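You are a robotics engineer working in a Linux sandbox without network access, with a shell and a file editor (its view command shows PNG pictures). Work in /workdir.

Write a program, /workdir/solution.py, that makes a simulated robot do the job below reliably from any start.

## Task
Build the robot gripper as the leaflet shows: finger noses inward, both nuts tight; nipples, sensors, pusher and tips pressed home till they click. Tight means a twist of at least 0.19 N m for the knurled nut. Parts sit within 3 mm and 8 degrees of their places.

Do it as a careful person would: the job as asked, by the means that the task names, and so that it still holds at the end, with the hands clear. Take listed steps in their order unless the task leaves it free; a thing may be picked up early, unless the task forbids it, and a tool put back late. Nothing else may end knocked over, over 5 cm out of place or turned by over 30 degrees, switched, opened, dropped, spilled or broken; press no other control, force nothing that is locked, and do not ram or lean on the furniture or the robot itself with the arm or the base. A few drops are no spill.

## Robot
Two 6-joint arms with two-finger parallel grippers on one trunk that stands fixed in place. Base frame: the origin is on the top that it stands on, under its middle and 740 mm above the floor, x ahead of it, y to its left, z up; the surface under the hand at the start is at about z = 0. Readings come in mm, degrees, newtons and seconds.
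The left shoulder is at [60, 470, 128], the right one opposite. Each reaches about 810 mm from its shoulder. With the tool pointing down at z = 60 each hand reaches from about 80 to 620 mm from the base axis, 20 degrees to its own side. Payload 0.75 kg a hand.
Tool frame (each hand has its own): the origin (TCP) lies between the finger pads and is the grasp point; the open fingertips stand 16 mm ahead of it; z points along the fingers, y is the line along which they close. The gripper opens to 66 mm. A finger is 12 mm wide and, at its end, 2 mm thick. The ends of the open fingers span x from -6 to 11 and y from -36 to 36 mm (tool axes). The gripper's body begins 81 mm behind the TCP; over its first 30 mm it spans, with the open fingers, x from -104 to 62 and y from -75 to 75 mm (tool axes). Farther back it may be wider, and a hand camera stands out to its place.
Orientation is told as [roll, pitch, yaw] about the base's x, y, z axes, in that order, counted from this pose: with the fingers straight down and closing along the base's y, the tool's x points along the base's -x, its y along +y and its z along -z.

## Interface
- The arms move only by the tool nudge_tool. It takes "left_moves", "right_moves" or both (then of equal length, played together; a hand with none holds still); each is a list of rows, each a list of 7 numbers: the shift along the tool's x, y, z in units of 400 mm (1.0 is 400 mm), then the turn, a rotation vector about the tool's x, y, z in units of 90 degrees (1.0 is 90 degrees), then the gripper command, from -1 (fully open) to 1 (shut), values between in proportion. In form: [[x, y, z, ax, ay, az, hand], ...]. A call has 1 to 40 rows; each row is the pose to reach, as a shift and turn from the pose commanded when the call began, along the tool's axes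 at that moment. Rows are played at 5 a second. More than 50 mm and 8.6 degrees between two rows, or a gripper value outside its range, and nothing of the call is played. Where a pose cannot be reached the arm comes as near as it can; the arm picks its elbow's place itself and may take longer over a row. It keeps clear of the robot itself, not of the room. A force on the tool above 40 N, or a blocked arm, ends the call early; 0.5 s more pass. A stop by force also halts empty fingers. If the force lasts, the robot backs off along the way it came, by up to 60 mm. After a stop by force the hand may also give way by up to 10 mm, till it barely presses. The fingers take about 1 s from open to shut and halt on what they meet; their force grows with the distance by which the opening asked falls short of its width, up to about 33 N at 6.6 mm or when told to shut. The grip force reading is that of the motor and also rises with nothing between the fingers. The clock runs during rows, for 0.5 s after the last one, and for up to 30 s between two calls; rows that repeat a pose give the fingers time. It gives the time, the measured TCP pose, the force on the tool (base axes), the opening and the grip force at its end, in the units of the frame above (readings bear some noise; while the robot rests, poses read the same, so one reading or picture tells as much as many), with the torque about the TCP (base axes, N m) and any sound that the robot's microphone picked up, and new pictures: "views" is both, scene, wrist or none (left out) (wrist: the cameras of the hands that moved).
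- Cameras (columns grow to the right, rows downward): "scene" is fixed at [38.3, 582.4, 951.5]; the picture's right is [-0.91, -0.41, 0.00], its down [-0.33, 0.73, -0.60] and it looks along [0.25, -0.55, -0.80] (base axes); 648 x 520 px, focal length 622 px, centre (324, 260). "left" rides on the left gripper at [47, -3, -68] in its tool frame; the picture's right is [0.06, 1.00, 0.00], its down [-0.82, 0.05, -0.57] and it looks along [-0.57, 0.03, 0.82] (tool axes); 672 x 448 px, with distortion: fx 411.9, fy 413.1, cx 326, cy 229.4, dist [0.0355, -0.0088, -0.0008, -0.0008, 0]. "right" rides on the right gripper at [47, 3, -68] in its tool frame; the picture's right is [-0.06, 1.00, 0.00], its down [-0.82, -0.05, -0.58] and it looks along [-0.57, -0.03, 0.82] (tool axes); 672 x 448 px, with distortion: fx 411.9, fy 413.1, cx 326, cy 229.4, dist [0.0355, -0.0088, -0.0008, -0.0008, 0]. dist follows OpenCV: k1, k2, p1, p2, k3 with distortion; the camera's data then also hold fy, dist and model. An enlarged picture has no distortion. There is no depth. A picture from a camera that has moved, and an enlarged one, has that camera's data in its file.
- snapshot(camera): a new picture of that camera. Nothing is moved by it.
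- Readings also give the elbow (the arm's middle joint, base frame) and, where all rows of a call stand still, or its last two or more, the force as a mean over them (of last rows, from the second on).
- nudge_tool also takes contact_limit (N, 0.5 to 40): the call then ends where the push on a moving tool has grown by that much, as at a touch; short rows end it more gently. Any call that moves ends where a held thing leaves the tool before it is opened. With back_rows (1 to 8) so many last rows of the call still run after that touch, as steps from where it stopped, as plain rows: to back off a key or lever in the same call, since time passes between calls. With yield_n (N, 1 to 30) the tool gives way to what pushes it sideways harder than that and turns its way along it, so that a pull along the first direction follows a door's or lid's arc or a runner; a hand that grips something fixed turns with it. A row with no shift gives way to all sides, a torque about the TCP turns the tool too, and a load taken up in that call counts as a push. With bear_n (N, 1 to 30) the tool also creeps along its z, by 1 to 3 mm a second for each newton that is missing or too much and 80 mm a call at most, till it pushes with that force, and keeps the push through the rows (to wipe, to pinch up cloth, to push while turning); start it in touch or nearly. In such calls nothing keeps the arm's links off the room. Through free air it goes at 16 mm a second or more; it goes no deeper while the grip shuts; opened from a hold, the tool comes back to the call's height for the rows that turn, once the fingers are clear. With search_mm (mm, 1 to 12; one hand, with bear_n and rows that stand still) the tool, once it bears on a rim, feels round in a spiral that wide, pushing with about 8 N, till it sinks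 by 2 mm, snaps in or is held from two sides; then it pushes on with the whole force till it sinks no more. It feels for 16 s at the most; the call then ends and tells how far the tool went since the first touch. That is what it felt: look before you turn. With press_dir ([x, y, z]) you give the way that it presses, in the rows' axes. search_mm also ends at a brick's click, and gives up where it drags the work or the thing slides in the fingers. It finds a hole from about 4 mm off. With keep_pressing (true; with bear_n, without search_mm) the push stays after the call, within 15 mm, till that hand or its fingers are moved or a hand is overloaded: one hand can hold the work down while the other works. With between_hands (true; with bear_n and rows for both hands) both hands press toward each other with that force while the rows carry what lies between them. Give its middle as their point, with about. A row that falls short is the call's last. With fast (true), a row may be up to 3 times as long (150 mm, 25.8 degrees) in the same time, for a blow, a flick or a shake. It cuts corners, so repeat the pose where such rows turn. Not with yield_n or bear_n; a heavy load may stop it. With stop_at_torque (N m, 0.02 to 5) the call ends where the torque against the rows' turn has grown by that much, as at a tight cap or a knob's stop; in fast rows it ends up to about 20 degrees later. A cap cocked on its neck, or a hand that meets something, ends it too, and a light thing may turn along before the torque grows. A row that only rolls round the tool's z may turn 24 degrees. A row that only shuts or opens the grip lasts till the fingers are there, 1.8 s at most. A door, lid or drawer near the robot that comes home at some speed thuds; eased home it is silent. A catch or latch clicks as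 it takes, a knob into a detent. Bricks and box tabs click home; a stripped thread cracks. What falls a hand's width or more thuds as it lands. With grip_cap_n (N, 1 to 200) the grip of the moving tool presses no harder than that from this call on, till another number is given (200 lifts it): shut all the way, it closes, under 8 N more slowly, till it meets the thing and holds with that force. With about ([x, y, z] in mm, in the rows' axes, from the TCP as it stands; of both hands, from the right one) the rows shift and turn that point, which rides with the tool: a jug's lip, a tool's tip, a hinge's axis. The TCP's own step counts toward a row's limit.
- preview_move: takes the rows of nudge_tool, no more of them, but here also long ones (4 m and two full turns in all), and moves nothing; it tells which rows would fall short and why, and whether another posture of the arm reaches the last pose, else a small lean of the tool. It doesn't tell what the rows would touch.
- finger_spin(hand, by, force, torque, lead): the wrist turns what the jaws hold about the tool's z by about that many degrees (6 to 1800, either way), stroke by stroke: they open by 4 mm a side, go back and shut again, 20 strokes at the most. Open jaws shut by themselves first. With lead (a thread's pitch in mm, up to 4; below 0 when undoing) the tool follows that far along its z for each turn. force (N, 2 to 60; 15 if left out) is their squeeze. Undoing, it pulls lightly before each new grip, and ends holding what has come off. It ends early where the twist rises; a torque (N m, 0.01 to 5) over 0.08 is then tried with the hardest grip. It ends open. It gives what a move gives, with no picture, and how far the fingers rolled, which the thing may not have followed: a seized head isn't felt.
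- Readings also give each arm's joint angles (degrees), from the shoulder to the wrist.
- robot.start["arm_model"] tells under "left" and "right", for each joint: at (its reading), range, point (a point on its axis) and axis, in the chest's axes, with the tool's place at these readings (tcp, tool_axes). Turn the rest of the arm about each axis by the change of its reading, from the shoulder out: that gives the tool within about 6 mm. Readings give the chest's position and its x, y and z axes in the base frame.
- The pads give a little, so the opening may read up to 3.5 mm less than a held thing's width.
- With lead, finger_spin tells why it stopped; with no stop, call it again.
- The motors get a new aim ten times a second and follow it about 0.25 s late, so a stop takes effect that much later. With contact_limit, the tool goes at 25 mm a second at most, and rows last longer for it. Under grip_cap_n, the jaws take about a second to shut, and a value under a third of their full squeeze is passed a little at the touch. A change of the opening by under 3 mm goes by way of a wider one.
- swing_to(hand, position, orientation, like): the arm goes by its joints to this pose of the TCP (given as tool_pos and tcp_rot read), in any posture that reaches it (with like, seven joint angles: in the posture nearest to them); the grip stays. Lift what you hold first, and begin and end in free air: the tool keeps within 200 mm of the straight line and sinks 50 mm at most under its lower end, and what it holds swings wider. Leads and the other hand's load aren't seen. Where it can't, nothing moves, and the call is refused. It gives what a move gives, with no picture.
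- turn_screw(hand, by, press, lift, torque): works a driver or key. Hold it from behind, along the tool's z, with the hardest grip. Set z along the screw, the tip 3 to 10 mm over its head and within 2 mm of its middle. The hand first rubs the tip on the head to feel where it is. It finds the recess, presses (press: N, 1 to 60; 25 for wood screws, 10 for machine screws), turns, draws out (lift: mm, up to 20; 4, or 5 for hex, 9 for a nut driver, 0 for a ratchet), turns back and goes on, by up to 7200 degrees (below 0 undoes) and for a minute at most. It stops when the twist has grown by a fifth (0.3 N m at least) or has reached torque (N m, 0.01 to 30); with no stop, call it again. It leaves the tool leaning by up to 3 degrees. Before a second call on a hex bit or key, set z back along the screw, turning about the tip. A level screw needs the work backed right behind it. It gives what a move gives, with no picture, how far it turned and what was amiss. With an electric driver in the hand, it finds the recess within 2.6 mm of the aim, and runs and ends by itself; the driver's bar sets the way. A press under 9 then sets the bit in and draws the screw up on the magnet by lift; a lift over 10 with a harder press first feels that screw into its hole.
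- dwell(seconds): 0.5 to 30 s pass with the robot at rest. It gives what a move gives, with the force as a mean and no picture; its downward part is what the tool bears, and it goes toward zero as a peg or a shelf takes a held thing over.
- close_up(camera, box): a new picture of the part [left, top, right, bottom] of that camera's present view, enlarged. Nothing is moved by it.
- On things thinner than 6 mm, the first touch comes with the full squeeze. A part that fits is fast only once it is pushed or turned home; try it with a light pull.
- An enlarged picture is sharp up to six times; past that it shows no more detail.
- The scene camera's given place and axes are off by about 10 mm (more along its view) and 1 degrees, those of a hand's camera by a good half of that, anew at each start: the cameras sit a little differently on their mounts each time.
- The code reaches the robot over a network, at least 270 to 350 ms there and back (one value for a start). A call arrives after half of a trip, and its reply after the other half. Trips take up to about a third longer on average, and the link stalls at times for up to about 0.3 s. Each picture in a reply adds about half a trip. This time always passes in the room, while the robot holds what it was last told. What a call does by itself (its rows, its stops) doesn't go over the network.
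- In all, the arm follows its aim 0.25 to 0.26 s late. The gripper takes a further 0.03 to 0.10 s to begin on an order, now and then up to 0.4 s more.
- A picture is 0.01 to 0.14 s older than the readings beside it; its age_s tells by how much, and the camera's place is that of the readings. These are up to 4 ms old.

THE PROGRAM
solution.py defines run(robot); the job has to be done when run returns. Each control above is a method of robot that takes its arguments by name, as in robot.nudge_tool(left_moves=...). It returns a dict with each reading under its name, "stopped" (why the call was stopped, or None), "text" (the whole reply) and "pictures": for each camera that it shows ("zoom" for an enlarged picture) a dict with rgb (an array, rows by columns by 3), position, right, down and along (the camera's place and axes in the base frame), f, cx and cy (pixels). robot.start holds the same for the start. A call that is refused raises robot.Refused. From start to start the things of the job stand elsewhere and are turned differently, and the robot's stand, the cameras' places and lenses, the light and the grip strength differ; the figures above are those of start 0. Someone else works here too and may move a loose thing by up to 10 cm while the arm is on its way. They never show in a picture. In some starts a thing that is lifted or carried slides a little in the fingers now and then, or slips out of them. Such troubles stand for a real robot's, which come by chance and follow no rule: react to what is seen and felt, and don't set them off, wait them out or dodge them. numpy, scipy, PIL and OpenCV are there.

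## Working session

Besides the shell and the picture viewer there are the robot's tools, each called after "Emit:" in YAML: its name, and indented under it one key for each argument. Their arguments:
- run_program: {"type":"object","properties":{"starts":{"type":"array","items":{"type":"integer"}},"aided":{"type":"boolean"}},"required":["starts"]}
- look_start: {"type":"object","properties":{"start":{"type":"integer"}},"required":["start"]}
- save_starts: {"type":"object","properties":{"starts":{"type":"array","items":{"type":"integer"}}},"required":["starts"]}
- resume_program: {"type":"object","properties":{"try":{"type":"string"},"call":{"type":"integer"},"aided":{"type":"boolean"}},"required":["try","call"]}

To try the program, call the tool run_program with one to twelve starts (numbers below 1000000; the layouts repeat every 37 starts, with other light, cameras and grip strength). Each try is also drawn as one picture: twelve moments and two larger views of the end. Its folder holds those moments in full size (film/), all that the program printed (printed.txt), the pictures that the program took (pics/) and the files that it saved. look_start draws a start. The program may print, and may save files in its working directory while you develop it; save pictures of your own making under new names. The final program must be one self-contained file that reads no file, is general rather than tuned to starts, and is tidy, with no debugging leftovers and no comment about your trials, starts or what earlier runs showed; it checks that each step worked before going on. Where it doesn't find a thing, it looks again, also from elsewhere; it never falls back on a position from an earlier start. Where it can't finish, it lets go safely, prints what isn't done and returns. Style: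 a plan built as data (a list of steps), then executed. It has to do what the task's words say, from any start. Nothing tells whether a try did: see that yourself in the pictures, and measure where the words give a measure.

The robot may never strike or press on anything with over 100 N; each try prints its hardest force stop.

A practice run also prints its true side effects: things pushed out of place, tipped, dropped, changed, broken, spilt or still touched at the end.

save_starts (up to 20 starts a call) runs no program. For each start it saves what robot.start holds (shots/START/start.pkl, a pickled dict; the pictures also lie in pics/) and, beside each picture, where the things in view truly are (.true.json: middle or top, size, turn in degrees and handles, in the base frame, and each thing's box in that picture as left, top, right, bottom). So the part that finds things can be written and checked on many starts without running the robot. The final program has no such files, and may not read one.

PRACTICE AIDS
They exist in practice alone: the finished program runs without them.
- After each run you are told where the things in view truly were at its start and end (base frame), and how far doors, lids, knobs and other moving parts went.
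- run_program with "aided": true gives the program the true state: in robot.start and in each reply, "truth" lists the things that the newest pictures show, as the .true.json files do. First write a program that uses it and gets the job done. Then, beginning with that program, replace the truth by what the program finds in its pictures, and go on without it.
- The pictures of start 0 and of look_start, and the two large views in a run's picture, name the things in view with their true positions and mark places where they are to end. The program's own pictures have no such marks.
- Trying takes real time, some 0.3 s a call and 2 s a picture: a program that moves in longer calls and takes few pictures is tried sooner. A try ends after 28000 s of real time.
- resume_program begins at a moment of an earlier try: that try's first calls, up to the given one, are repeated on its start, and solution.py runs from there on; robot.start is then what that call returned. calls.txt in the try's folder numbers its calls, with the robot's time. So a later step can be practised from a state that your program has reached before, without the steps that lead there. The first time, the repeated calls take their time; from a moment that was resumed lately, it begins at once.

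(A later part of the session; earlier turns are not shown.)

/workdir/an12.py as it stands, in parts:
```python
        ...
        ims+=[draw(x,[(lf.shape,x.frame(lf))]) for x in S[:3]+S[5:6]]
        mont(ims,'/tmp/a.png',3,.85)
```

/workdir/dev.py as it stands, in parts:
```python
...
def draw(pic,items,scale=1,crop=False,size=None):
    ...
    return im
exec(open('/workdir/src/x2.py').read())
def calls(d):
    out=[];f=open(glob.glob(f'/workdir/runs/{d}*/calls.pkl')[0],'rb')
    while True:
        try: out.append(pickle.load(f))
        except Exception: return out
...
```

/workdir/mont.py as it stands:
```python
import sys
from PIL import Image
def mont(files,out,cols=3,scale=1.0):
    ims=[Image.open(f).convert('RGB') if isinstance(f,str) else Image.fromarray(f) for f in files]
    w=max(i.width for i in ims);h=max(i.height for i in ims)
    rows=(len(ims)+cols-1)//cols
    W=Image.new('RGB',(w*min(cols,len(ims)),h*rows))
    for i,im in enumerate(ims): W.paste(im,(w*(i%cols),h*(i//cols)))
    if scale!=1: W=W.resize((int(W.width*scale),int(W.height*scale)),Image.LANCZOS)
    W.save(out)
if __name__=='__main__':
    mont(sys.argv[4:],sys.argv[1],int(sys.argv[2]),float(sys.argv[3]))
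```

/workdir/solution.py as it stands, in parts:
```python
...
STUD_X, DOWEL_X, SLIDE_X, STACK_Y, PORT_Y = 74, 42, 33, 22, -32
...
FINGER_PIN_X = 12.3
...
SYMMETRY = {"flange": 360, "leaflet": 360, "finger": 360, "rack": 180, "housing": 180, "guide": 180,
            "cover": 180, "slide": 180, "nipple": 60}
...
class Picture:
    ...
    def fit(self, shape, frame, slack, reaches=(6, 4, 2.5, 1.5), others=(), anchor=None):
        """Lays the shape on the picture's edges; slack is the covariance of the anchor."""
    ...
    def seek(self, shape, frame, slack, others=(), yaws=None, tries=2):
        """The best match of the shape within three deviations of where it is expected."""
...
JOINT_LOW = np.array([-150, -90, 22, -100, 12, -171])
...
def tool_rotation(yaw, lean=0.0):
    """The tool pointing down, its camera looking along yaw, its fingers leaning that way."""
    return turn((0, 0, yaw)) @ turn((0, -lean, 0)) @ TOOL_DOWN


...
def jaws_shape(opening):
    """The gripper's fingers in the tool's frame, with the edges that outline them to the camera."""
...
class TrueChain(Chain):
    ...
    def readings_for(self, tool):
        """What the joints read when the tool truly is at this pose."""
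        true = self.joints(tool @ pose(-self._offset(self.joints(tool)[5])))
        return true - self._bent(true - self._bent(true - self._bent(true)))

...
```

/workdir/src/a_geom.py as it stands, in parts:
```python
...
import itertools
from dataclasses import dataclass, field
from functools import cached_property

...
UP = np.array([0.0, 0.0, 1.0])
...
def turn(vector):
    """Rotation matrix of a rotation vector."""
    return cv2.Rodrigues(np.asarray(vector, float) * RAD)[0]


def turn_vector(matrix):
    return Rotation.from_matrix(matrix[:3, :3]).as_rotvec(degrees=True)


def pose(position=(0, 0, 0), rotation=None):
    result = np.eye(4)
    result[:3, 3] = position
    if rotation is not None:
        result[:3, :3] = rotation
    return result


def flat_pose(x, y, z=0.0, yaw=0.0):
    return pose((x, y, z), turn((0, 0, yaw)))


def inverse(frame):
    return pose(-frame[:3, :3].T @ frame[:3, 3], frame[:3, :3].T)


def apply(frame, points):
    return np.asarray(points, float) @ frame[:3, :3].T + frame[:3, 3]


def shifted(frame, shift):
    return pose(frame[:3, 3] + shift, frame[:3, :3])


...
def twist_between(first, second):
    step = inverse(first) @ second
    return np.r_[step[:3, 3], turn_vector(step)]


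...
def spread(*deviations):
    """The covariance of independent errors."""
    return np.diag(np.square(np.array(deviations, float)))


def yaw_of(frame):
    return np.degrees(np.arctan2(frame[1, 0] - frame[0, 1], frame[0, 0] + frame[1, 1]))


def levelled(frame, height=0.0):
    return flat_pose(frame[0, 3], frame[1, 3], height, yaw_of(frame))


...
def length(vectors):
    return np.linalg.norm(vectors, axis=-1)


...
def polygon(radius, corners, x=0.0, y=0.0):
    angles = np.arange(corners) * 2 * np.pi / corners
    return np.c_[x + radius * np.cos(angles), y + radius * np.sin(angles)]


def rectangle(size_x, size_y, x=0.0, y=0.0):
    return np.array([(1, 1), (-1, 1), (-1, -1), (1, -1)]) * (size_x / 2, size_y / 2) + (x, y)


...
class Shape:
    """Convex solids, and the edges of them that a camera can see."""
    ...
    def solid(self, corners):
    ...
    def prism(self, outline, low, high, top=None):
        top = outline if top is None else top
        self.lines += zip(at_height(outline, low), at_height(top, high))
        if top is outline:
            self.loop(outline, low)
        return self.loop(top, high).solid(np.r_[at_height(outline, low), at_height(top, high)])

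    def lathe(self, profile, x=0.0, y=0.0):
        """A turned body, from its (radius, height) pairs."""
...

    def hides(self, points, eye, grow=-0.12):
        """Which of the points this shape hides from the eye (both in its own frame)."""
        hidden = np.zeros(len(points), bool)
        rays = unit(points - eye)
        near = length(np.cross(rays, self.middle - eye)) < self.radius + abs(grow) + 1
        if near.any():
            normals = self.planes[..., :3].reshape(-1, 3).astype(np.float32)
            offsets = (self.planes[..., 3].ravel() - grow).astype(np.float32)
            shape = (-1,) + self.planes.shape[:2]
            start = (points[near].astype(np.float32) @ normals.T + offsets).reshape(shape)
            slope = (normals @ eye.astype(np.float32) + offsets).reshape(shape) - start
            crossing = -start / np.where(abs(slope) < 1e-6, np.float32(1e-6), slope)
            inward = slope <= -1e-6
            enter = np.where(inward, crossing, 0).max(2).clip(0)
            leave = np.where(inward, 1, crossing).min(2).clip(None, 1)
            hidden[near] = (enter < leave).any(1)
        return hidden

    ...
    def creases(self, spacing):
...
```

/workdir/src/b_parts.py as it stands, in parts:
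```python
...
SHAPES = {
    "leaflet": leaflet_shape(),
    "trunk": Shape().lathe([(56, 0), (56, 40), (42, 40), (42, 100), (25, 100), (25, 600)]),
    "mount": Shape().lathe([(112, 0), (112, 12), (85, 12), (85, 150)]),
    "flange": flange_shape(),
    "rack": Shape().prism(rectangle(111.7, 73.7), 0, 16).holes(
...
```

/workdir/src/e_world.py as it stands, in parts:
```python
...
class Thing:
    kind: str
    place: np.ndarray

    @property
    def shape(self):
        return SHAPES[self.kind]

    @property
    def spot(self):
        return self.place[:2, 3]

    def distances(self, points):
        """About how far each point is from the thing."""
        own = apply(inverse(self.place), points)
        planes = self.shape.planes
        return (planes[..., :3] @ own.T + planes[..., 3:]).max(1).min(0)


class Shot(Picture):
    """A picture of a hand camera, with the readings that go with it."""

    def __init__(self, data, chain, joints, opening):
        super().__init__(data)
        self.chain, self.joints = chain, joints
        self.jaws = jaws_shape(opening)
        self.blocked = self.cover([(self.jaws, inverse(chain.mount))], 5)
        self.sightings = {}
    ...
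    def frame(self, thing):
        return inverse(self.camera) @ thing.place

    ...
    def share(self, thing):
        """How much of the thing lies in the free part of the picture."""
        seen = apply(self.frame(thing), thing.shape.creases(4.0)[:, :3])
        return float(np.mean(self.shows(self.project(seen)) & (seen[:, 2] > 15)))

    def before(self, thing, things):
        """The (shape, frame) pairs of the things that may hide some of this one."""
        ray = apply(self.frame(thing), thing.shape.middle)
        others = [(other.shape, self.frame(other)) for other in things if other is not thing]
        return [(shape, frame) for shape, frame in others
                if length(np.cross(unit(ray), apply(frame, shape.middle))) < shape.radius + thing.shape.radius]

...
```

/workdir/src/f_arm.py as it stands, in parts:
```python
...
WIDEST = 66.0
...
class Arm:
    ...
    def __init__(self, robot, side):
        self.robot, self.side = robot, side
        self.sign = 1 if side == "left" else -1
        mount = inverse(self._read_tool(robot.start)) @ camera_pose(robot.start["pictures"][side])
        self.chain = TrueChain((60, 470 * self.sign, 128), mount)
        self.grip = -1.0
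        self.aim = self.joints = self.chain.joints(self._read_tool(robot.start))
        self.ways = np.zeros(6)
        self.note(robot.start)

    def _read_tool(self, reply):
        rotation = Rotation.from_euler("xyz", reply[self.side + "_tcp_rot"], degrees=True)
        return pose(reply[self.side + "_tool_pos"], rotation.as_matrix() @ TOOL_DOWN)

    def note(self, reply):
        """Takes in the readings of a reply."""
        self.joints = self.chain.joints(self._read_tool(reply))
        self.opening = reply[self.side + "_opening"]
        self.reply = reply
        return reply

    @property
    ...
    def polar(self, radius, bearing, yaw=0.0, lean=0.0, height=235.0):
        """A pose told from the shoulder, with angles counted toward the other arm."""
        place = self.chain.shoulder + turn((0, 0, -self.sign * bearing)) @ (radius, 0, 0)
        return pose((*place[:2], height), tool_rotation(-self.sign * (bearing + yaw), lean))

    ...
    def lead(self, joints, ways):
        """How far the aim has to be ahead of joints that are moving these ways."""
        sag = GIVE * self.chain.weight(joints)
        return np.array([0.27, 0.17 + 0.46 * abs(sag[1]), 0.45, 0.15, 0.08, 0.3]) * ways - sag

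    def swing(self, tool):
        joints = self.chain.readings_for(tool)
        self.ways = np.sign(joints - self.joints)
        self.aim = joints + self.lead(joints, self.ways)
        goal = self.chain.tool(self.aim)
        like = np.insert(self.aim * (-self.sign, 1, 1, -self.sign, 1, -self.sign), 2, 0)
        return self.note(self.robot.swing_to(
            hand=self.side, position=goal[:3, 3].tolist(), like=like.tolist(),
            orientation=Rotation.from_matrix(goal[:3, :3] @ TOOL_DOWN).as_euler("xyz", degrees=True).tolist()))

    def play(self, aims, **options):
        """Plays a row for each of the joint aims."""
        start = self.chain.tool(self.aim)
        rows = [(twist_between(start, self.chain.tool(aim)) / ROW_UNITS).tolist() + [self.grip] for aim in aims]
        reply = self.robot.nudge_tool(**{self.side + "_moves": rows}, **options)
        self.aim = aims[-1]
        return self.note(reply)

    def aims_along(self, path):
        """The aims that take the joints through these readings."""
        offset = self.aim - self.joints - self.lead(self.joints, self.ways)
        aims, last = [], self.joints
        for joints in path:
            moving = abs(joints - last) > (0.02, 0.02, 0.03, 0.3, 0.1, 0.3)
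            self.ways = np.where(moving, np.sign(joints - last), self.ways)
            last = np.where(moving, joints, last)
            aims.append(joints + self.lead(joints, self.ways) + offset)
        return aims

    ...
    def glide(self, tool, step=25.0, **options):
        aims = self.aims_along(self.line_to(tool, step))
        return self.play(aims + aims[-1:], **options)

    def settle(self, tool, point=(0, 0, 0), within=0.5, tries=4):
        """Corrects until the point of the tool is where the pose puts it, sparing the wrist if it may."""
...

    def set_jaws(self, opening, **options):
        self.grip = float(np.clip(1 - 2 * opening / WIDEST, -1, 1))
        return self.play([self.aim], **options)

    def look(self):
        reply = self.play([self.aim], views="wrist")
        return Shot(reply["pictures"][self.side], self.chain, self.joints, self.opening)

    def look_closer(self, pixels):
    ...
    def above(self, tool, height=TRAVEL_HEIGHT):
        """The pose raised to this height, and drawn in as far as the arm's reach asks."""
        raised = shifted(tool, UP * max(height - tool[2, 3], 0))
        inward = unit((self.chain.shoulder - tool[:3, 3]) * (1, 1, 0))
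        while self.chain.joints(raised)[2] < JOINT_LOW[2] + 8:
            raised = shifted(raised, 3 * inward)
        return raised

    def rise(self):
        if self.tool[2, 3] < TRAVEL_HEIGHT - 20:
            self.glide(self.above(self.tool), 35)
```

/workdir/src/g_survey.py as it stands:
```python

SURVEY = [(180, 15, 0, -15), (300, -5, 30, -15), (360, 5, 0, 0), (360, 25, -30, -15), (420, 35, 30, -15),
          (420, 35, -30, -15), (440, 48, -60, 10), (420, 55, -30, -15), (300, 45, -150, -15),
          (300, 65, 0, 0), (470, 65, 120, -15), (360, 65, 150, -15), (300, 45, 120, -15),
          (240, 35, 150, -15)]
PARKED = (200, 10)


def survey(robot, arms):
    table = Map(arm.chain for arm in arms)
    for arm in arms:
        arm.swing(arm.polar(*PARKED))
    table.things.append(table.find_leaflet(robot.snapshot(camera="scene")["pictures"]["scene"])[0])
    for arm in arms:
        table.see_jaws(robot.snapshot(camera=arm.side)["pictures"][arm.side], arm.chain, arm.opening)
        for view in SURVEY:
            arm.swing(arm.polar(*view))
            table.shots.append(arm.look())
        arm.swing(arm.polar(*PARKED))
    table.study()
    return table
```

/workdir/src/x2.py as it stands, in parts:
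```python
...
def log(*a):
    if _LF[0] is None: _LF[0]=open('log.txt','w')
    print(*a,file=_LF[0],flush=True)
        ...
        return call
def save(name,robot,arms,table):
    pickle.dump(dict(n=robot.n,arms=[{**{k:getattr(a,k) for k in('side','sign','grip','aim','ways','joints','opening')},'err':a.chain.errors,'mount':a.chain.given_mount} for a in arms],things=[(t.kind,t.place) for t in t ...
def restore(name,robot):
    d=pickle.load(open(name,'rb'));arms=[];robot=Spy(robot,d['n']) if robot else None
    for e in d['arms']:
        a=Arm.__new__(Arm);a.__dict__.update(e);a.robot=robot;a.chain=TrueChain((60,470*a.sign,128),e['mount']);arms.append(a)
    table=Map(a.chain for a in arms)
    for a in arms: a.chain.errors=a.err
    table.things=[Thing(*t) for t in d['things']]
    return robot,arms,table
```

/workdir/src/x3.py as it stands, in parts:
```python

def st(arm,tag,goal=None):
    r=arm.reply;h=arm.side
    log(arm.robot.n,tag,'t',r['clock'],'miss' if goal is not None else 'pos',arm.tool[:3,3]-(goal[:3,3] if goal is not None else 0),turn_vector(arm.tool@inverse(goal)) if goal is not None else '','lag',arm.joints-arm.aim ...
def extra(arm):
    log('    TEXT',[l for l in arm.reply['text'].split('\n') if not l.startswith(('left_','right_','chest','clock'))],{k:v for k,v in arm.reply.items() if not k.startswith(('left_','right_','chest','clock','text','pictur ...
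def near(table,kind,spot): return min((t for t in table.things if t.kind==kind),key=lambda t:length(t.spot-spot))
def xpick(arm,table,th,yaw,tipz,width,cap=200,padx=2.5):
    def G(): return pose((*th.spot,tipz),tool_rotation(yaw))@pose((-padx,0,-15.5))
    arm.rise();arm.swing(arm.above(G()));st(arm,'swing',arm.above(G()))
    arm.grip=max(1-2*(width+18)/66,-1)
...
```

```bash
cd /workdir && cat > pics.py <<'E'
from dev import *
d=sys.argv[1];lo,hi=(int(sys.argv[2]),int(sys.argv[3])) if len(sys.argv)>3 else (0,10**6)
ims=[]
for n,name,k,r in calls(d):
    if lo<=n<=hi:
        for c,p in r['pictures'].items():
            im=np.array(p['rgb']).copy();cv2.putText(im,str(n),(5,440),0,1,(255,255,0),2);ims.append(im)
cols=2 if len(ims)<=4 else 3 if len(ims)<=9 else 4 if len(ims)<=16 else 5
mont(ims[:25],'/tmp/a.png',cols,float(sys.argv[4]) if len(sys.argv)>4 else min(0.8,2.1/cols))
E
cat runs/011*/log.txt; python3 pics.py 011
```

```text
65 swing t 99.8 miss [-0.92 -0.96  0.24] [-0.26  0.06 -0.2 ] lag [-0.25  0.39  1.24 -0.06  0.01 -0.11] F [-12.3, -4.9, -5.1] open 66.0 0.0 
67 hover t 103.1 miss [ 1.31 -0.11  0.01] [ 0.04 -0.24 -0.28] lag [ 0.25  0.46  0.2  -0.11 -0.01  0.13] F [1.3, 0.4, 3.6] open 31.9 0.0 
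  seen sensor 0.7076479754764904 [-0.38 -0.39  0.05  0.03  0.07 -0.  ]
68 down t 105.3 miss [-0.63 -0.38 -0.14] [-0.03  0.18 -0.24] lag [-0.32  0.46  0.23 -0.07  0.12  0.33] F [0.7, 0.6, 3.4] open 31.9 0.1 
69 settled t 106.6 miss [-0.32 -0.2  -0.26] [-0.09  0.05 -0.15] lag [-0.29  0.4   1.3  -0.18  0.01  0.32] F [-8.7, -4.8, -0.3] open 31.9 0.0 
70 shut t 108.0 miss [ 0.48 -0.1   0.25] [-0.08  0.05 -0.14] lag [-0.31  0.51  1.   -0.18  0.2   0.3 ] F [-9.6, -4.9, -1.1] open 12.4 30.2 
    TEXT ["right joints allow a turn about the tool's z of: [170.0, -170.0]"] {"right joints allow a turn about the tool's z of": [170.0, -170.0]}
71 lift t 109.9 miss [1.59 0.7  0.96] [-0.01 -0.05 -0.05] lag [-0.28  2.26  0.62 -0.15  0.16  0.23] F [-0.9, -0.7, -4.6] open 12.4 29.9 
  held 0.78 123 [ 2.09  0.   30.24] [ 3.09  0.14 30.14] [-0.3  -0.04  0.  ]
  held 0.3 380 [ 2.09  0.   30.24] [ 1.88  0.2  30.32] [-0.25 -0.32  0.01]
77 over t 118.4 miss [ 2.77 -0.1  -0.9 ] [ 0.07 -0.01  0.03] lag [ 0.22  0.54  0.24  0.19 -0.14 -0.2 ] F [0.5, 3.2, 2.6] open 12.4 29.6 
  flange 0.8683537956027978 383 [ 0.68  0.31 -0.21] [0.   0.07 0.03]
79 over t 121.3 miss [ 0.99 -0.11  0.75] [-0.08 -0.1  -0.36] lag [-0.38  0.59  0.    0.07  0.08 -0.47] F [0.7, 1.4, 2.4] open 12.4 30.0 
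  flange 0.8362057700177553 437 [ 0.13 -0.25 -0.08] [-0.    0.03 -0.04]
80 near t 123.3 miss [0.19 0.03 0.78] [ 0.04 -0.03  0.  ] lag [-0.39  0.53 -0.05  0.05  0.14  0.12] F [1.2, 1.5, 2.4] open 12.4 29.5 
   miss [0.18 0.05 0.53]
81 settle t 124.7 miss [-0.2  -0.07 -0.53] [ 0.04 -0.04 -0.  ] lag [-0.37  0.47  0.16  0.04 -0.1   0.16] F [0.9, 3.0, 3.8] open 12.4 29.8 
82 look t 125.7 miss [-0.3  -0.17 -0.83] [ 0.04 -0.04 -0.  ] lag [-0.36  0.46  0.23  0.04 -0.16  0.17] F [0.9, 1.7, 3.1] open 12.4 30.0 
saved 82
83 bear8 t 128.7 miss [-0.15  1.01 -9.79] [ 0.32 -0.12  0.07] lag [-0.34  1.29  1.14  0.07 -2.2   0.12] F [1.4, 1.7, 10.0] open 12.1 30.5 
    TEXT ["right joints allow a turn about the tool's z of: [180.0, -160.0]", 'heard: snap'] {"right joints allow a turn about the tool's z of": [180.0, -160.0], 'heard': 'snap'}
84 bear20 t 131.8 miss [-0.15  1.12 -9.83] [ 0.61 -0.19  0.07] lag [-0.35  1.11  1.48  0.11 -2.65  0.1 ] F [-1.6, -5.4, 21.3] open 12.1 29.9 
    TEXT ["right joints allow a turn about the tool's z of: [180.0, -160.0]"] {"right joints allow a turn about the tool's z of": [180.0, -160.0]}
85 still t 133.2 miss [-0.15  1.12 -9.93] [ 0.61 -0.19  0.07] lag [-0.35  1.11  1.49  0.11 -2.67  0.1 ] F [-1.3, -5.8, 21.1] open 12.1 29.3 
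    TEXT ["right joints allow a turn about the tool's z of: [180.0, -160.0]"] {"right joints allow a turn about the tool's z of": [180.0, -160.0]}
86 open t 135.3 miss [ -0.07   0.31 -10.11] [ 0.42 -0.14  0.07] lag [-0.38  1.12  1.51  0.09 -2.5   0.07] F [-1.3, -3.9, -1.3] open 30.1 0.0 
    TEXT ["right joints allow a turn about the tool's z of: [180.0, -160.0]"] {"right joints allow a turn about the tool's z of": [180.0, -160.0]}
88 up t 138.1 miss [ -1.3   -3.12 -15.23] [-0.33  0.08  0.26] lag [-0.36  2.94  5.07  0.03 -5.16 -0.13] F [-0.1, -1.2, -3.7] open 30.1 0.0 
    TEXT ["right joints allow a turn about the tool's z of: [180.0, -160.0]"] {"right joints allow a turn about the tool's z of": [180.0, -160.0]}
```

View /tmp/a.png

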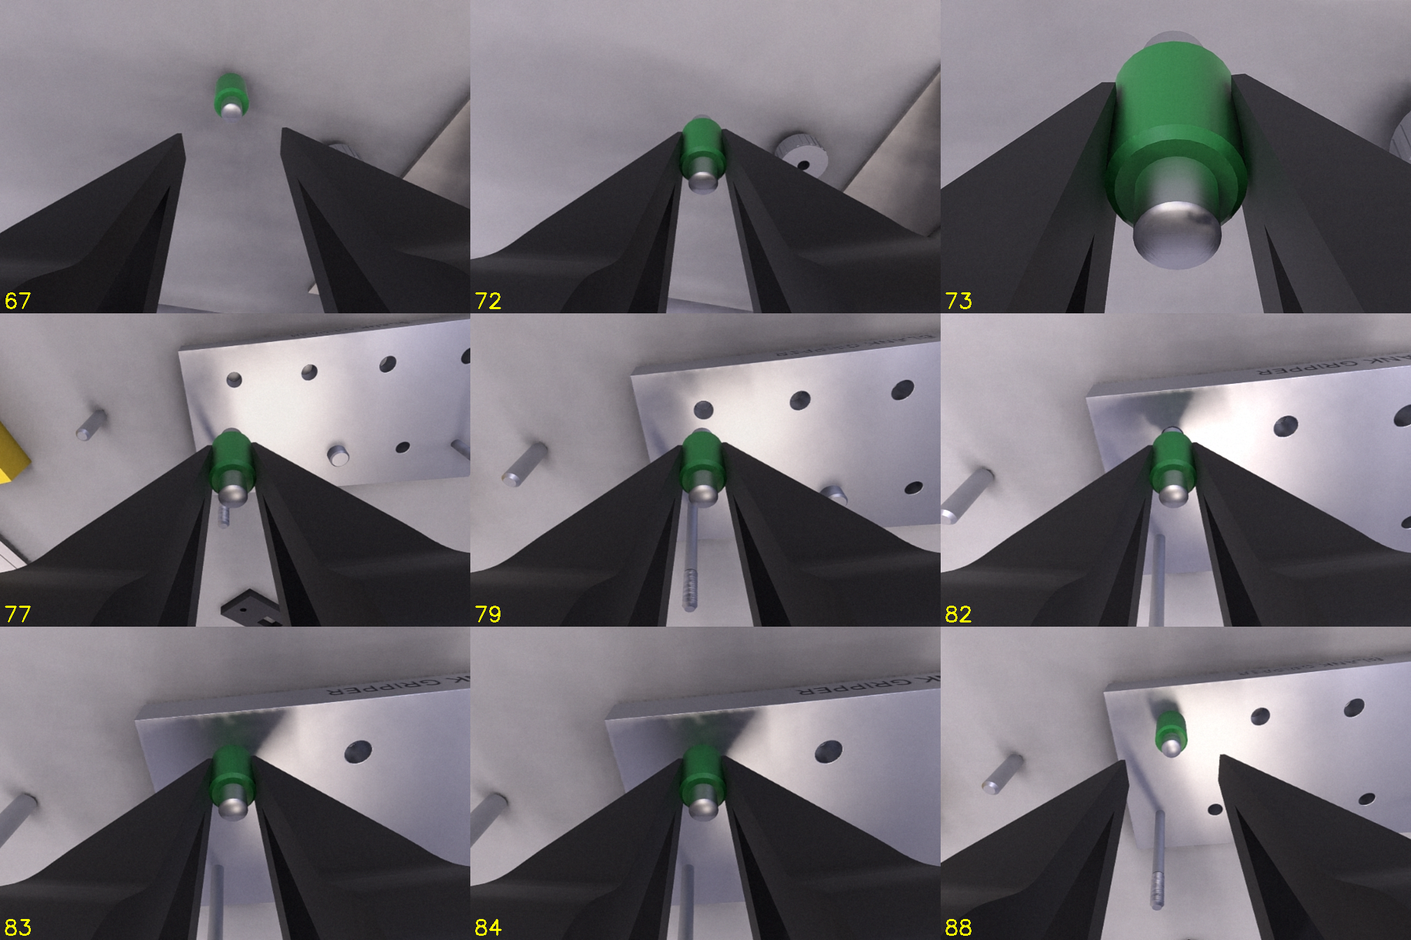

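```bash
cd /workdir
python3 - <<'E'
s=open('src/a_geom.py').read()
s=s.replace('''    def hides(self''','''    def distances(self, points):
        """About how far each point (own frame) is from the shape; below zero inside it."""
        return (self.planes[..., :3] @ points.T + self.planes[..., 3:]).max(1).min(0)

    def hides(self''')
open('src/a_geom.py','w').write(s)
s=open('src/e_world.py').read()
a=s.index('        """About how far each point is from the thing');b=s.index("class Shot")
s=s[:a]+"        return self.shape.distances(apply(inverse(self.place), points))\n\n\n"+s[b:]
open('src/e_world.py','w').write(s)

s=open('src/f_arm.py').read()
s=s.replace("        self.aim = self.joints = self.chain.joints(self._read_tool(robot.start))\n","")
s=s.replace('''    def swing(self, tool):
        joints = self.chain.readings_for(tool)
        self.ways = np.sign(joints - self.joints)
        self.aim = joints + self.lead(joints, self.ways)
        goal = self.chain.tool(self.aim)
        like = np.insert(self.aim *''','''    @property
    def aim(self):
        return self.joints + self.lead(self.joints, self.ways)

    def swing(self, tool):
        joints = self.chain.readings_for(tool)
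        self.ways = np.sign(joints - self.joints)
        aim = joints + self.lead(joints, self.ways)
        goal = self.chain.tool(aim)
        like = np.insert(aim *''')
s=s.replace('''        reply = self.robot.nudge_tool(**{self.side + "_moves": rows}, **options)
        self.aim = aims[-1]
        return self.note(reply)''','''        return self.note(self.robot.nudge_tool(**{self.side + "_moves": rows}, **options))''')
s=s.replace("        offset = self.aim - self.joints - self.lead(self.joints, self.ways)\n","").replace("self.ways) + offset)","self.ways))")
s=s.replace('''        reply = self.play([self.aim], views="wrist")
        return Shot(reply["pictures"]''','''        if self.side not in self.reply["pictures"]:
            self.play([self.aim], views="wrist")
        return Shot(self.reply["pictures"]''')
s=s.replace('''    def set_jaws(self, opening, **options):
        self.grip = float(np.clip(1 - 2 * opening / WIDEST, -1, 1))
        return self.play([self.aim], **options)
''','''    def set_jaws(self, opening, **options):
        self.asked = opening
        return self.play([self.aim], **options)

    def bear_down(self, force, rows, **options):
        down = -self.tool[2, :3]
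        return self.play([self.aim] * rows, bear_n=force, press_dir=down.tolist(), **options)
''')
s=s.replace("self.grip = -1.0","self.asked = WIDEST").replace("        start = self.chain.tool(self.aim)\n","        start = self.chain.tool(self.aim)\n        grip = float(np.clip(1 - 2 * self.asked / WIDEST, -1, 1))\n").replace("[self.grip]","[grip]")
s=s.replace("        self.reply = reply\n","        self.reply = reply\n        self.heard += reply.get(\"heard\", \"\")\n").replace("        self.ways = np.zeros(6)\n","        self.ways = np.zeros(6)\n        self.heard = \"\"\n")
open('src/f_arm.py','w').write(s)
s=open('src/x2.py').read()
s=s.replace("'grip','aim',","'asked',").replace("a.__dict__.update(e);","e.pop('aim',0);a.asked=66;a.heard='';a.__dict__.update(e);")
s+='''
def st(arm,tag,goal=None):
    r=arm.reply;h=arm.side
    log(arm.robot.n,h[0],tag,'t',r['clock'],'miss' if goal is not None else 'pos',(arm.tool[:3,3]-(goal[:3,3] if goal is not None else 0)).round(1),turn_vector(arm.tool@inverse(goal)).round(1) if goal is not None else '','F',r[h+'_wrist_force'],'open',arm.opening,r[h+'_finger_force'],r['stopped'] or '',{k:v for k,v in r.items() if not k.startswith(('left','right','chest','clock','text','pictures','stopped','truth'))} or '')
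def extra(arm):
    log('    TEXT',[l for l in arm.reply['text'].split('\\n') if not l.startswith(('left_','right_','chest','clock'))])
def near(table,kind,spot): return min((t for t in table.things if t.kind==kind),key=lambda t:length(t.spot-spot))
'''
open('src/x2.py','w').write(s)
E
rm src/x3.py src/x0.py src/x1.py
cat > src/h_plan.py <<'E'


# ---------------------------------------------------------------- choosing grasps

PINCH = np.array([2.5, 0.0, 11.5])  # where the pads meet a part, in the tool's frame
HOVER = 40.0


@dataclass(frozen=True)
class Hold:
    """Where a part may be pinched: a point, the width there and the ways the camera may face."""
    point: tuple
    width: float
    yaws: tuple = tuple(range(0, 360, 15))


HOLDS = {
    "sensor": [Hold((0, 0, 18), 14)],
    "nipple": [Hold((0, 0, 16.5), 14.9, tuple(range(0, 360, 60)))],
    "ring": [Hold((0, 0, 6), 26)],
    "pin": [Hold((0, 0, 21.5), 8)],
    "housing": [Hold((0, 0, 16), 46, (0, 180))],
    "piston": [Hold((0, 0, 22), 12)],
    "guide": [Hold((0, 0, 8), 46, (0, 180))],
    "slide": [Hold((0, 0, 19), 14, (0, 90, 180, 270))],
    "cover": [Hold((0, 0, 5.8), 46, (0, 180))],
    "pusher": [Hold((0, 0, 7.5), 18)],
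    "nut": [Hold((0, 0, 11.5), 26)],
    "finger": [Hold((0, 0, 24), 24, (0, 180)), Hold((4.35, 0, 35), 32.7, (90, 270))],
    "tip": [Hold((0, 0, 10), 16)],
}


@cache
def hand_shape(opening):
    """All of the hand that may touch something: fingers, camera, body and wrist."""
    shape = Shape()
    for blade in jaws_shape(opening).solids[::2]:
        shape.solid(blade)
    for side in (1, -1):
        shape.prism(rectangle(50, 38, 0, side * (opening / 2 + 27)), -81, -27)
    shape.prism(rectangle(66, 60, 57), -120, -50)
    shape.prism(rectangle(180, 160, -21), -150, -76)
    return shape.prism(rectangle(120, 120), -260, -150)


def gap_between(shape, place, things):
    """The least distance of the shape at this place from any of the things, up to 30."""
    gap, back, corners = 30.0, inverse(place), apply(place, shape.corners)
    for thing in things:
        middle = apply(thing.place, thing.shape.middle)
        if shape.distances(apply(back, [middle]))[0] - thing.shape.radius < gap:
            edges = apply(back @ thing.place, thing.shape.creases(4.0)[:, :3])
            gap = min(gap, shape.distances(edges).min(), thing.distances(corners).min())
    return gap


@dataclass
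class Carry:
    """One move of a part: the arm, the tool's pose in the part's frame, and where the part goes."""
    arm: Arm
    grasp: np.ndarray
    width: float
    goal: np.ndarray
    cost: float


def alike_poses(kind, place):
    """The poses in which the part looks and works the same."""
    return [place @ flat_pose(0, 0, 0, yaw) for yaw in range(0, 360, SYMMETRY.get(kind, 15))]


def grasps(thing, leans):
    """(Tool pose in the thing's frame, width, lean) of each way to take it."""
    for hold, lean in itertools.product(HOLDS[thing.kind], leans):
        for yaw in hold.yaws:
            tool = thing.place @ pose(hold.point, tool_rotation(yaw, lean)) @ pose(-PINCH)
            lowest = apply(tool, hand_shape(0).corners)[:, 2].min()
            yield inverse(thing.place) @ shifted(tool, UP * max(1.5 - lowest, 0)), hold.width, lean


class Planner:
    """Weighs poses of the hands among a fixed set of obstacles."""

    def __init__(self, obstacles):
        self.obstacles = obstacles
        self.known = {}

    def strain(self, arm, tool, opening, lift):
        """How awkward the pose is; infinite where the arm cannot go there and that much higher."""
        key = arm.side, opening, lift, (tool.round(2) + 0.0).tobytes()
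        if key not in self.known:
            self.known[key] = np.inf
            if arm.chain.joints(tool)[2] > JOINT_LOW[2]:
                margin = min(arm.margin(tool), arm.margin(shifted(tool, UP * lift)))
                gap = gap_between(hand_shape(opening), tool, self.obstacles) if margin > 0 else 0
                if gap > 1.5:
                    self.known[key] = 15 / (margin + 4) + 8 / gap + abs(arm.chain.joints(tool)[5]) / 300
        return self.known[key]

    def best_carry(self, arms, thing, goals, lift, leans=(0,)):
        best = None
        for arm, (grasp, width, lean) in itertools.product(arms, grasps(thing, leans)):
            start = self.strain(arm, thing.place @ grasp, min(width + 14, WIDEST), HOVER) + abs(lean) / 12
            for goal in goals if start < (best.cost if best else np.inf) else []:
                cost = start + self.strain(arm, goal @ grasp, width + 8, lift)
                if cost < (best.cost if best else np.inf):
                    best = Carry(arm, grasp, width, goal, cost)
        return best

    def free_spots(self, thing, giver, taker):
        """Bare spots of the table that suit both arms, the best first."""
        grid = np.array([(x, y, 5.0) for x in range(60, 500, 12) for y in range(-420, 421, 12)])
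        room = np.min([other.distances(grid) for other in self.obstacles], 0)
        room -= length(thing.shape.corners[:, :2]).max()
        far_giver, far_taker = (length(grid[:, :2] - arm.chain.shoulder[:2]) for arm in (giver, taker))
        score = (np.minimum(room, 45) - 0.5 * np.maximum(far_taker - 520, 0)
                 - 0.2 * np.maximum(far_giver - 540, 0) - 0.02 * length(grid[:, :2] - thing.spot)
                 - 0.5 * np.maximum(170 - length(grid[:, :2]), 0))
        usable = (room > 14) & (far_taker < 580) & (far_giver < 660) & (np.minimum(far_giver, far_taker) > 250)
        while usable.any():
            spot = grid[np.where(usable, score, -np.inf).argmax()]
            usable &= length(grid - spot) > 40
            yield spot[:2]

    def best_relay(self, arms, thing, goals, lift):
        """The carry to a spot of the table from where the thing can be taken to one of the goals."""
        options = []
        for giver, taker in itertools.product(arms, arms):
            if (length(thing.spot - giver.chain.shoulder[:2]) > 720
                    or length(goals[0][:2, 3] - taker.chain.shoulder[:2]) > 600):
                continue
            found = []
            for spot in itertools.islice(self.free_spots(thing, giver, taker), 10):
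                for yaw in range(0, SYMMETRY.get(thing.kind, 15), 30):
                    stop = Thing(thing.kind, flat_pose(*spot, 0, yaw))
                    second = self.best_carry([taker], stop, goals, lift)
                    first = second and self.best_carry(
                        [giver], thing, alike_poses(thing.kind, stop.place), HOVER, (0, 12, 24, 35, -12, -24))
                    if first:
                        found.append(replace(first, cost=first.cost + second.cost))
                if len({tuple(carry.goal[:2, 3]) for carry in found}) >= 3:
                    break
            options += found
        return min(options, key=lambda carry: carry.cost, default=None)
E
cat > src/i_job.py <<'E'


# ---------------------------------------------------------------- the plan

@dataclass(frozen=True)
class Step:
    """A part, its seat (x, y, z, yaw) on the flange, how deep it goes in, and what makes it fast."""
    kind: str
    seat: tuple
    depth: float
    fastening: str = "rest"


PLAN = [
    Step("sensor", (-63, PORT_Y, 4, 0), 10, "click"),
    Step("sensor", (63, PORT_Y, 4, 0), 10, "click"),
    Step("nipple", (-21, PORT_Y, 4, 30), 10, "click"),
    Step("nipple", (21, PORT_Y, 4, 30), 10, "click"),
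    Step("ring", (0, STACK_Y, 14, 0), 8),
    Step("pin", (-DOWEL_X, STACK_Y, 2, 0), 12),
    Step("pin", (DOWEL_X, STACK_Y, 2, 0), 12),
    Step("housing", (0, STACK_Y, 14, 0), 60),
    Step("piston", (0, STACK_Y, 24, 0), 14),
    Step("guide", (0, STACK_Y, 38, 0), 36),
    Step("slide", (-SLIDE_X, STACK_Y, 42, 0), 10),
    Step("slide", (SLIDE_X, STACK_Y, 42, 0), 10),
    Step("cover", (0, STACK_Y, 52, 0), 26),
    Step("pusher", (0, STACK_Y, 64, 0), 8, "click"),
    Step("nut", (-STUD_X, STACK_Y, 61, 0), 13, "screw"),
    Step("nut", (STUD_X, STACK_Y, 61, 0), 13, "screw"),
    Step("finger", (-SLIDE_X, STACK_Y, 62, 0), 16),
    Step("finger", (SLIDE_X, STACK_Y, 62, 180), 16),
    Step("tip", (FINGER_PIN_X - SLIDE_X, STACK_Y, 102, 0), 8, "click"),
    Step("tip", (SLIDE_X - FINGER_PIN_X, STACK_Y, 102, 0), 8, "click"),
]


class Mishap(Exception):
    """Something did not go as planned; the step has to be taken up again."""


class Builder:
    def __init__(self, robot, arms, table):
        self.robot, self.arms, self.table = robot, arms, table
        self.flange = next(thing for thing in table.things if thing.kind == "flange")
        self.built = [self.flange]
        self.arm = self.part = self.held = None

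    def obstacles(self, thing):
        return [other for other in self.table.things + self.table.fixtures if other is not thing]

    def choose(self, step):
        """The part to take next and its carry, and whether that carry ends at the seat."""
        goals = alike_poses(step.kind, self.flange.place @ flat_pose(*step.seat))
        loose = [thing for thing in self.table.things if thing.kind == step.kind and thing not in self.built]
        for direct in (True, False):
            options = []
            for thing in loose:
                planner = Planner(self.obstacles(thing))
                carry = (planner.best_carry if direct else planner.best_relay)(self.arms, thing, goals, step.depth + 12)
                options += [(thing, carry, direct)] if carry else []
            if options:
                return min(options, key=lambda option: option[1].cost)
        raise Mishap("no way to carry it")

    def use(self, arm):
        if self.arm not in (None, arm):
            self.arm.rise()
            self.arm.swing(self.arm.polar(*PARKED))
        self.arm = arm

    def travel(self, tool):
        self.arm.rise()
        self.arm.swing(self.arm.above(tool))

    def raised(self, tool, height):
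        return self.arm.above(tool, tool[2, 3] + height)

    def pick(self, thing, carry):
        self.use(carry.arm)
        arm = self.arm
        self.travel(thing.place @ carry.grasp)
        arm.asked = carry.width + 14
        arm.glide(shifted(thing.place @ carry.grasp, UP * HOVER), views="wrist")
        shot = arm.look()
        match = shot.seek(thing.shape, shot.frame(thing), spread(2, 2, 0.4, 0.15, 0.15, 3), shot.before(thing, self.table.things))
        log('  seen', thing.kind, round(match.quality, 2), twist_between(thing.place, shot.camera @ match.frame))
        if match.quality < 0.5:
            raise Mishap("not there")
        thing.place = levelled(shot.camera @ match.frame)
        tool = thing.place @ carry.grasp
        arm.glide(tool, 12)
        arm.settle(tool, PINCH, 0.6)
        st(arm, 'at part', tool)
        arm.set_jaws(0, grip_cap_n=6 if thing.kind == "ring" else 200)
        st(arm, 'shut', tool)
        self.part, self.held = thing, inverse(arm.tool) @ thing.place
        self.held[1, 3] = inverse(carry.grasp)[1, 3]
        arm.glide(shifted(arm.tool, UP * HOVER), 12, views="wrist")
        st(arm, 'lifted', shifted(tool, UP * HOVER))
        self.check_hold(spread(1, 0.4, 0.4, 1, 2, 1))

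    def check_hold(self, slack):
        arm = self.arm
        shot = arm.look()
        lever = carry(pose(-PINCH) @ self.held)
        match = shot.fit(self.part.shape, inverse(arm.chain.mount) @ self.held, lever @ slack @ lever.T, (10, 6, 4, 2.5, 1.5))
        held = arm.chain.mount @ match.frame
        log('  held', round(match.quality, 2), len(match.points), held[:3, 3] - self.held[:3, 3], turn_vector(held @ inverse(self.held)))
        self.held = held

    def find_flange(self, site):
        shot = self.arm.look()
        flange = self.flange
        others = shot.before(flange, self.obstacles(self.part)) + [(self.part.shape, inverse(self.arm.chain.mount) @ self.held)]
        match = shot.seek(flange.shape, shot.frame(flange), spread(1.5, 1.5, 0.5, 0.15, 0.15, 0.3), others)
        seen = shot.camera @ match.frame
        change = flat_pose(*apply(seen, site), yaw_of(seen)) @ pose(-np.array(site)) @ inverse(flange.place)
        log('  flange', round(match.quality, 2), len(match.points), apply(seen, site) - apply(flange.place, site), turn_vector(seen @ inverse(flange.place)))
        for thing in self.built:
            thing.place = change @ thing.place

    def release(self, width):
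        arm = self.arm
        self.part.place = arm.tool @ self.held
        arm.set_jaws(width + 8)
        st(arm, 'open')
        arm.glide(self.raised(arm.tool, HOVER), 12, views="wrist")
        shot = arm.look()
        thing, self.part = self.part, None
        match = shot.seek(thing.shape, shot.frame(thing), spread(1, 1, 1, 1, 1, 2), shot.before(thing, self.table.things))
        log(self.robot.n, ' left', round(match.quality, 2), twist_between(thing.place, shot.camera @ match.frame))

    def set_down(self, carry):
        arm = self.arm
        self.travel(carry.goal @ inverse(self.held))
        arm.glide(shifted(carry.goal @ inverse(self.held), UP * HOVER), views="wrist")
        self.check_hold(spread(1, 0.4, 0.4, 1, 2, 1))
        tool = carry.goal @ inverse(self.held)
        arm.glide(shifted(tool, UP * 3), 10)
        st(arm, 'near table', tool)
        arm.glide(shifted(arm.tool, UP * (tool[2, 3] - arm.tool[2, 3] - 0.7)), 1.5)
        st(arm, 'on table', tool)
        thing = self.part
        self.release(carry.width)
        thing.place = levelled(thing.place)

    def line_up(self, step, carry):
        arm = self.arm
        seat = inverse(self.flange.place) @ carry.goal

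        def tool(height):
            return shifted(self.flange.place @ seat, UP * height) @ inverse(self.held)

        self.travel(tool(0))
        for height in (60, 12):
            arm.glide(self.raised(tool(0), step.depth + height), views="wrist")
            self.check_hold(spread(1, 0.4, 0.4, 1, 2, 1))
            self.find_flange(seat[:3, 3] + UP * step.depth)
        arm.glide(tool(step.depth + 2.5), 5)
        st(arm, 'near', tool(step.depth + 2.5))
        arm.settle(tool(step.depth + 2.5), self.held[:3, 3], 0.4)
        st(arm, 'settled', tool(step.depth + 2.5))
        return tool

    def mount(self, step, carry):
        arm = self.arm
        tool = self.line_up(step, carry)
        save('m%d.pkl' % self.robot.n, self)
        if step.fastening == "screw":
            raise Mishap("nut")
        arm.glide(tool(step.depth - 5), 2)
        st(arm, 'entered', tool(step.depth - 5))
        arm.glide(tool(0), 4)
        st(arm, 'down', tool(0))
        arm.bear_down(12 if step.fastening == "click" else 4, 6, views="wrist")
        st(arm, 'pressed', tool(0))
        self.check_hold(spread(1, 0.4, 1, 1, 2, 1))
        log('  seat error', twist_between(tool(0) @ self.held, arm.tool @ self.held))
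        thing, seat = self.part, tool(0) @ self.held
        self.release(carry.width)
        thing.place = seat
        self.built.append(thing)

    def take(self, step):
        while True:
            t = time.time()
            thing, carry, direct = self.choose(step)
            log('##', self.robot.n, step.kind, thing.spot.round(), carry.arm.side, 'direct' if direct else carry.goal[:2, 3], 'cost', round(carry.cost, 1), 'joints', carry.arm.chain.joints(thing.place @ carry.grasp).round(), carry.arm.chain.joints(carry.goal @ carry.grasp).round(), round(time.time() - t, 1))
            self.pick(thing, carry)
            if direct:
                return self.mount(step, carry)
            self.set_down(carry)
E
sed -i 's/from dataclasses import dataclass, field/from dataclasses import dataclass, replace/; s/from functools import cached_property/from functools import cache, cached_property/' src/a_geom.py
sed -i 's/PARKED = (200, 10)/PARKED = (200, 0)/' src/g_survey.py
python3 - <<'E'
s=open('/workdir/src/x2.py').read()
s=s.replace("def save(name,robot,arms,table):\n    pickle.dump(dict(n=robot.n,","def save(name,b):\n    robot,arms,table=b.robot,b.arms,b.table\n    pickle.dump(dict(built=[table.things.index(t) for t in b.built],arm=b.arm and arms.index(b.arm),part=b.part and table.things.index(b.part),held=b.held,n=robot.n,")
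s=s.replace("    return robot,arms,table\n","""    b=Builder(robot,arms,table)
    if 'built' in d:
        b.built=[table.things[i] for i in d['built']];b.held=d['held'];b.arm=None if d['arm'] is None else arms[d['arm']];b.part=None if d['part'] is None else table.things[d['part']]
    for a in arms:
        a.reply=dict(pictures={})
    return b
""")
open('/workdir/src/x2.py','w').write(s)
E
cat > /tmp/x.py <<'E'
def run(robot):
    b=restore('/workdir/runs/010_start10/state.pkl',robot)
    for i,step in enumerate(PLAN):
        save('s%d.pkl'%i,b)
        b.take(step)
E
./mk.sh /tmp/x.py; python3 -c "
from dev import *
b=restore('runs/010_start10/state.pkl',None)
for step in PLAN:
    t=time.time();th,c,d=b.choose(step);print(step.kind,th.spot.round(),c.arm.side,d,c.goal[:2,3].round(),round(c.cost,1),c.arm.chain.joints(th.place@c.grasp).round(),c.arm.chain.joints(c.goal@c.grasp).round(),round(time.time()-t,1))
    th.place=b.flange.place@flat_pose(*step.seat);b.built.append(th)
"
```

```text
sensor [ 523. -298.] right True [128.  26.] 3.1 [20. 34. 78.  0. 68. 21.] [82. 35. 75.  0. 69.  5.] 0.2Traceback (most recent call last):
  File "<string>", line 5, in <module>
    t=time.time();th,c,d=b.choose(step);print(step.kind,th.spot.round(),c.arm.side,d,c.goal[:2,3].round(),round(c.cost,1),c.arm.chain.joints(th.place@c.grasp).round(),c.arm.chain.joints(c.goal@c.grasp).round(),round(time.time()-t,1))
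                         ~~~~~~~~^^^^^^
  File "/workdir/src/i_job.py", line 64, in choose
    raise Mishap("no way to carry it")
dev.Mishap: no way to carry it
```

```bash
cd /workdir && cat >> dev.py <<'E'
def shots_of(d,b,lo=0,hi=10**6):
    out={}
    for n,name,k,r in calls(d):
        for a in b.arms:
            if lo<=n<=hi and a.side in r['pictures'] and a.side+'_tool_pos' in r:
                a.note(r);out[n]=a.look()
    return out
E
python3 -c "
from dev import *
b=restore('runs/010_start10/state.pkl',None);S=shots_of('010_start10',b)
m=b.table.fixtures[2]
SHAPES['mount']=Shape().prism(polygon(110,8)@turn((0,0,22.5))[:2,:2],0,9).lathe([(70,9),(70,70)]).prism(rectangle(50,100),70,150)
V=sorted(S.values(),key=lambda s:-s.share(m))[:4]
mont([draw(s,[(m.shape,s.frame(m))]) for s in V],'/tmp/a.png',2,1)
"
```

```text
(no output)
```

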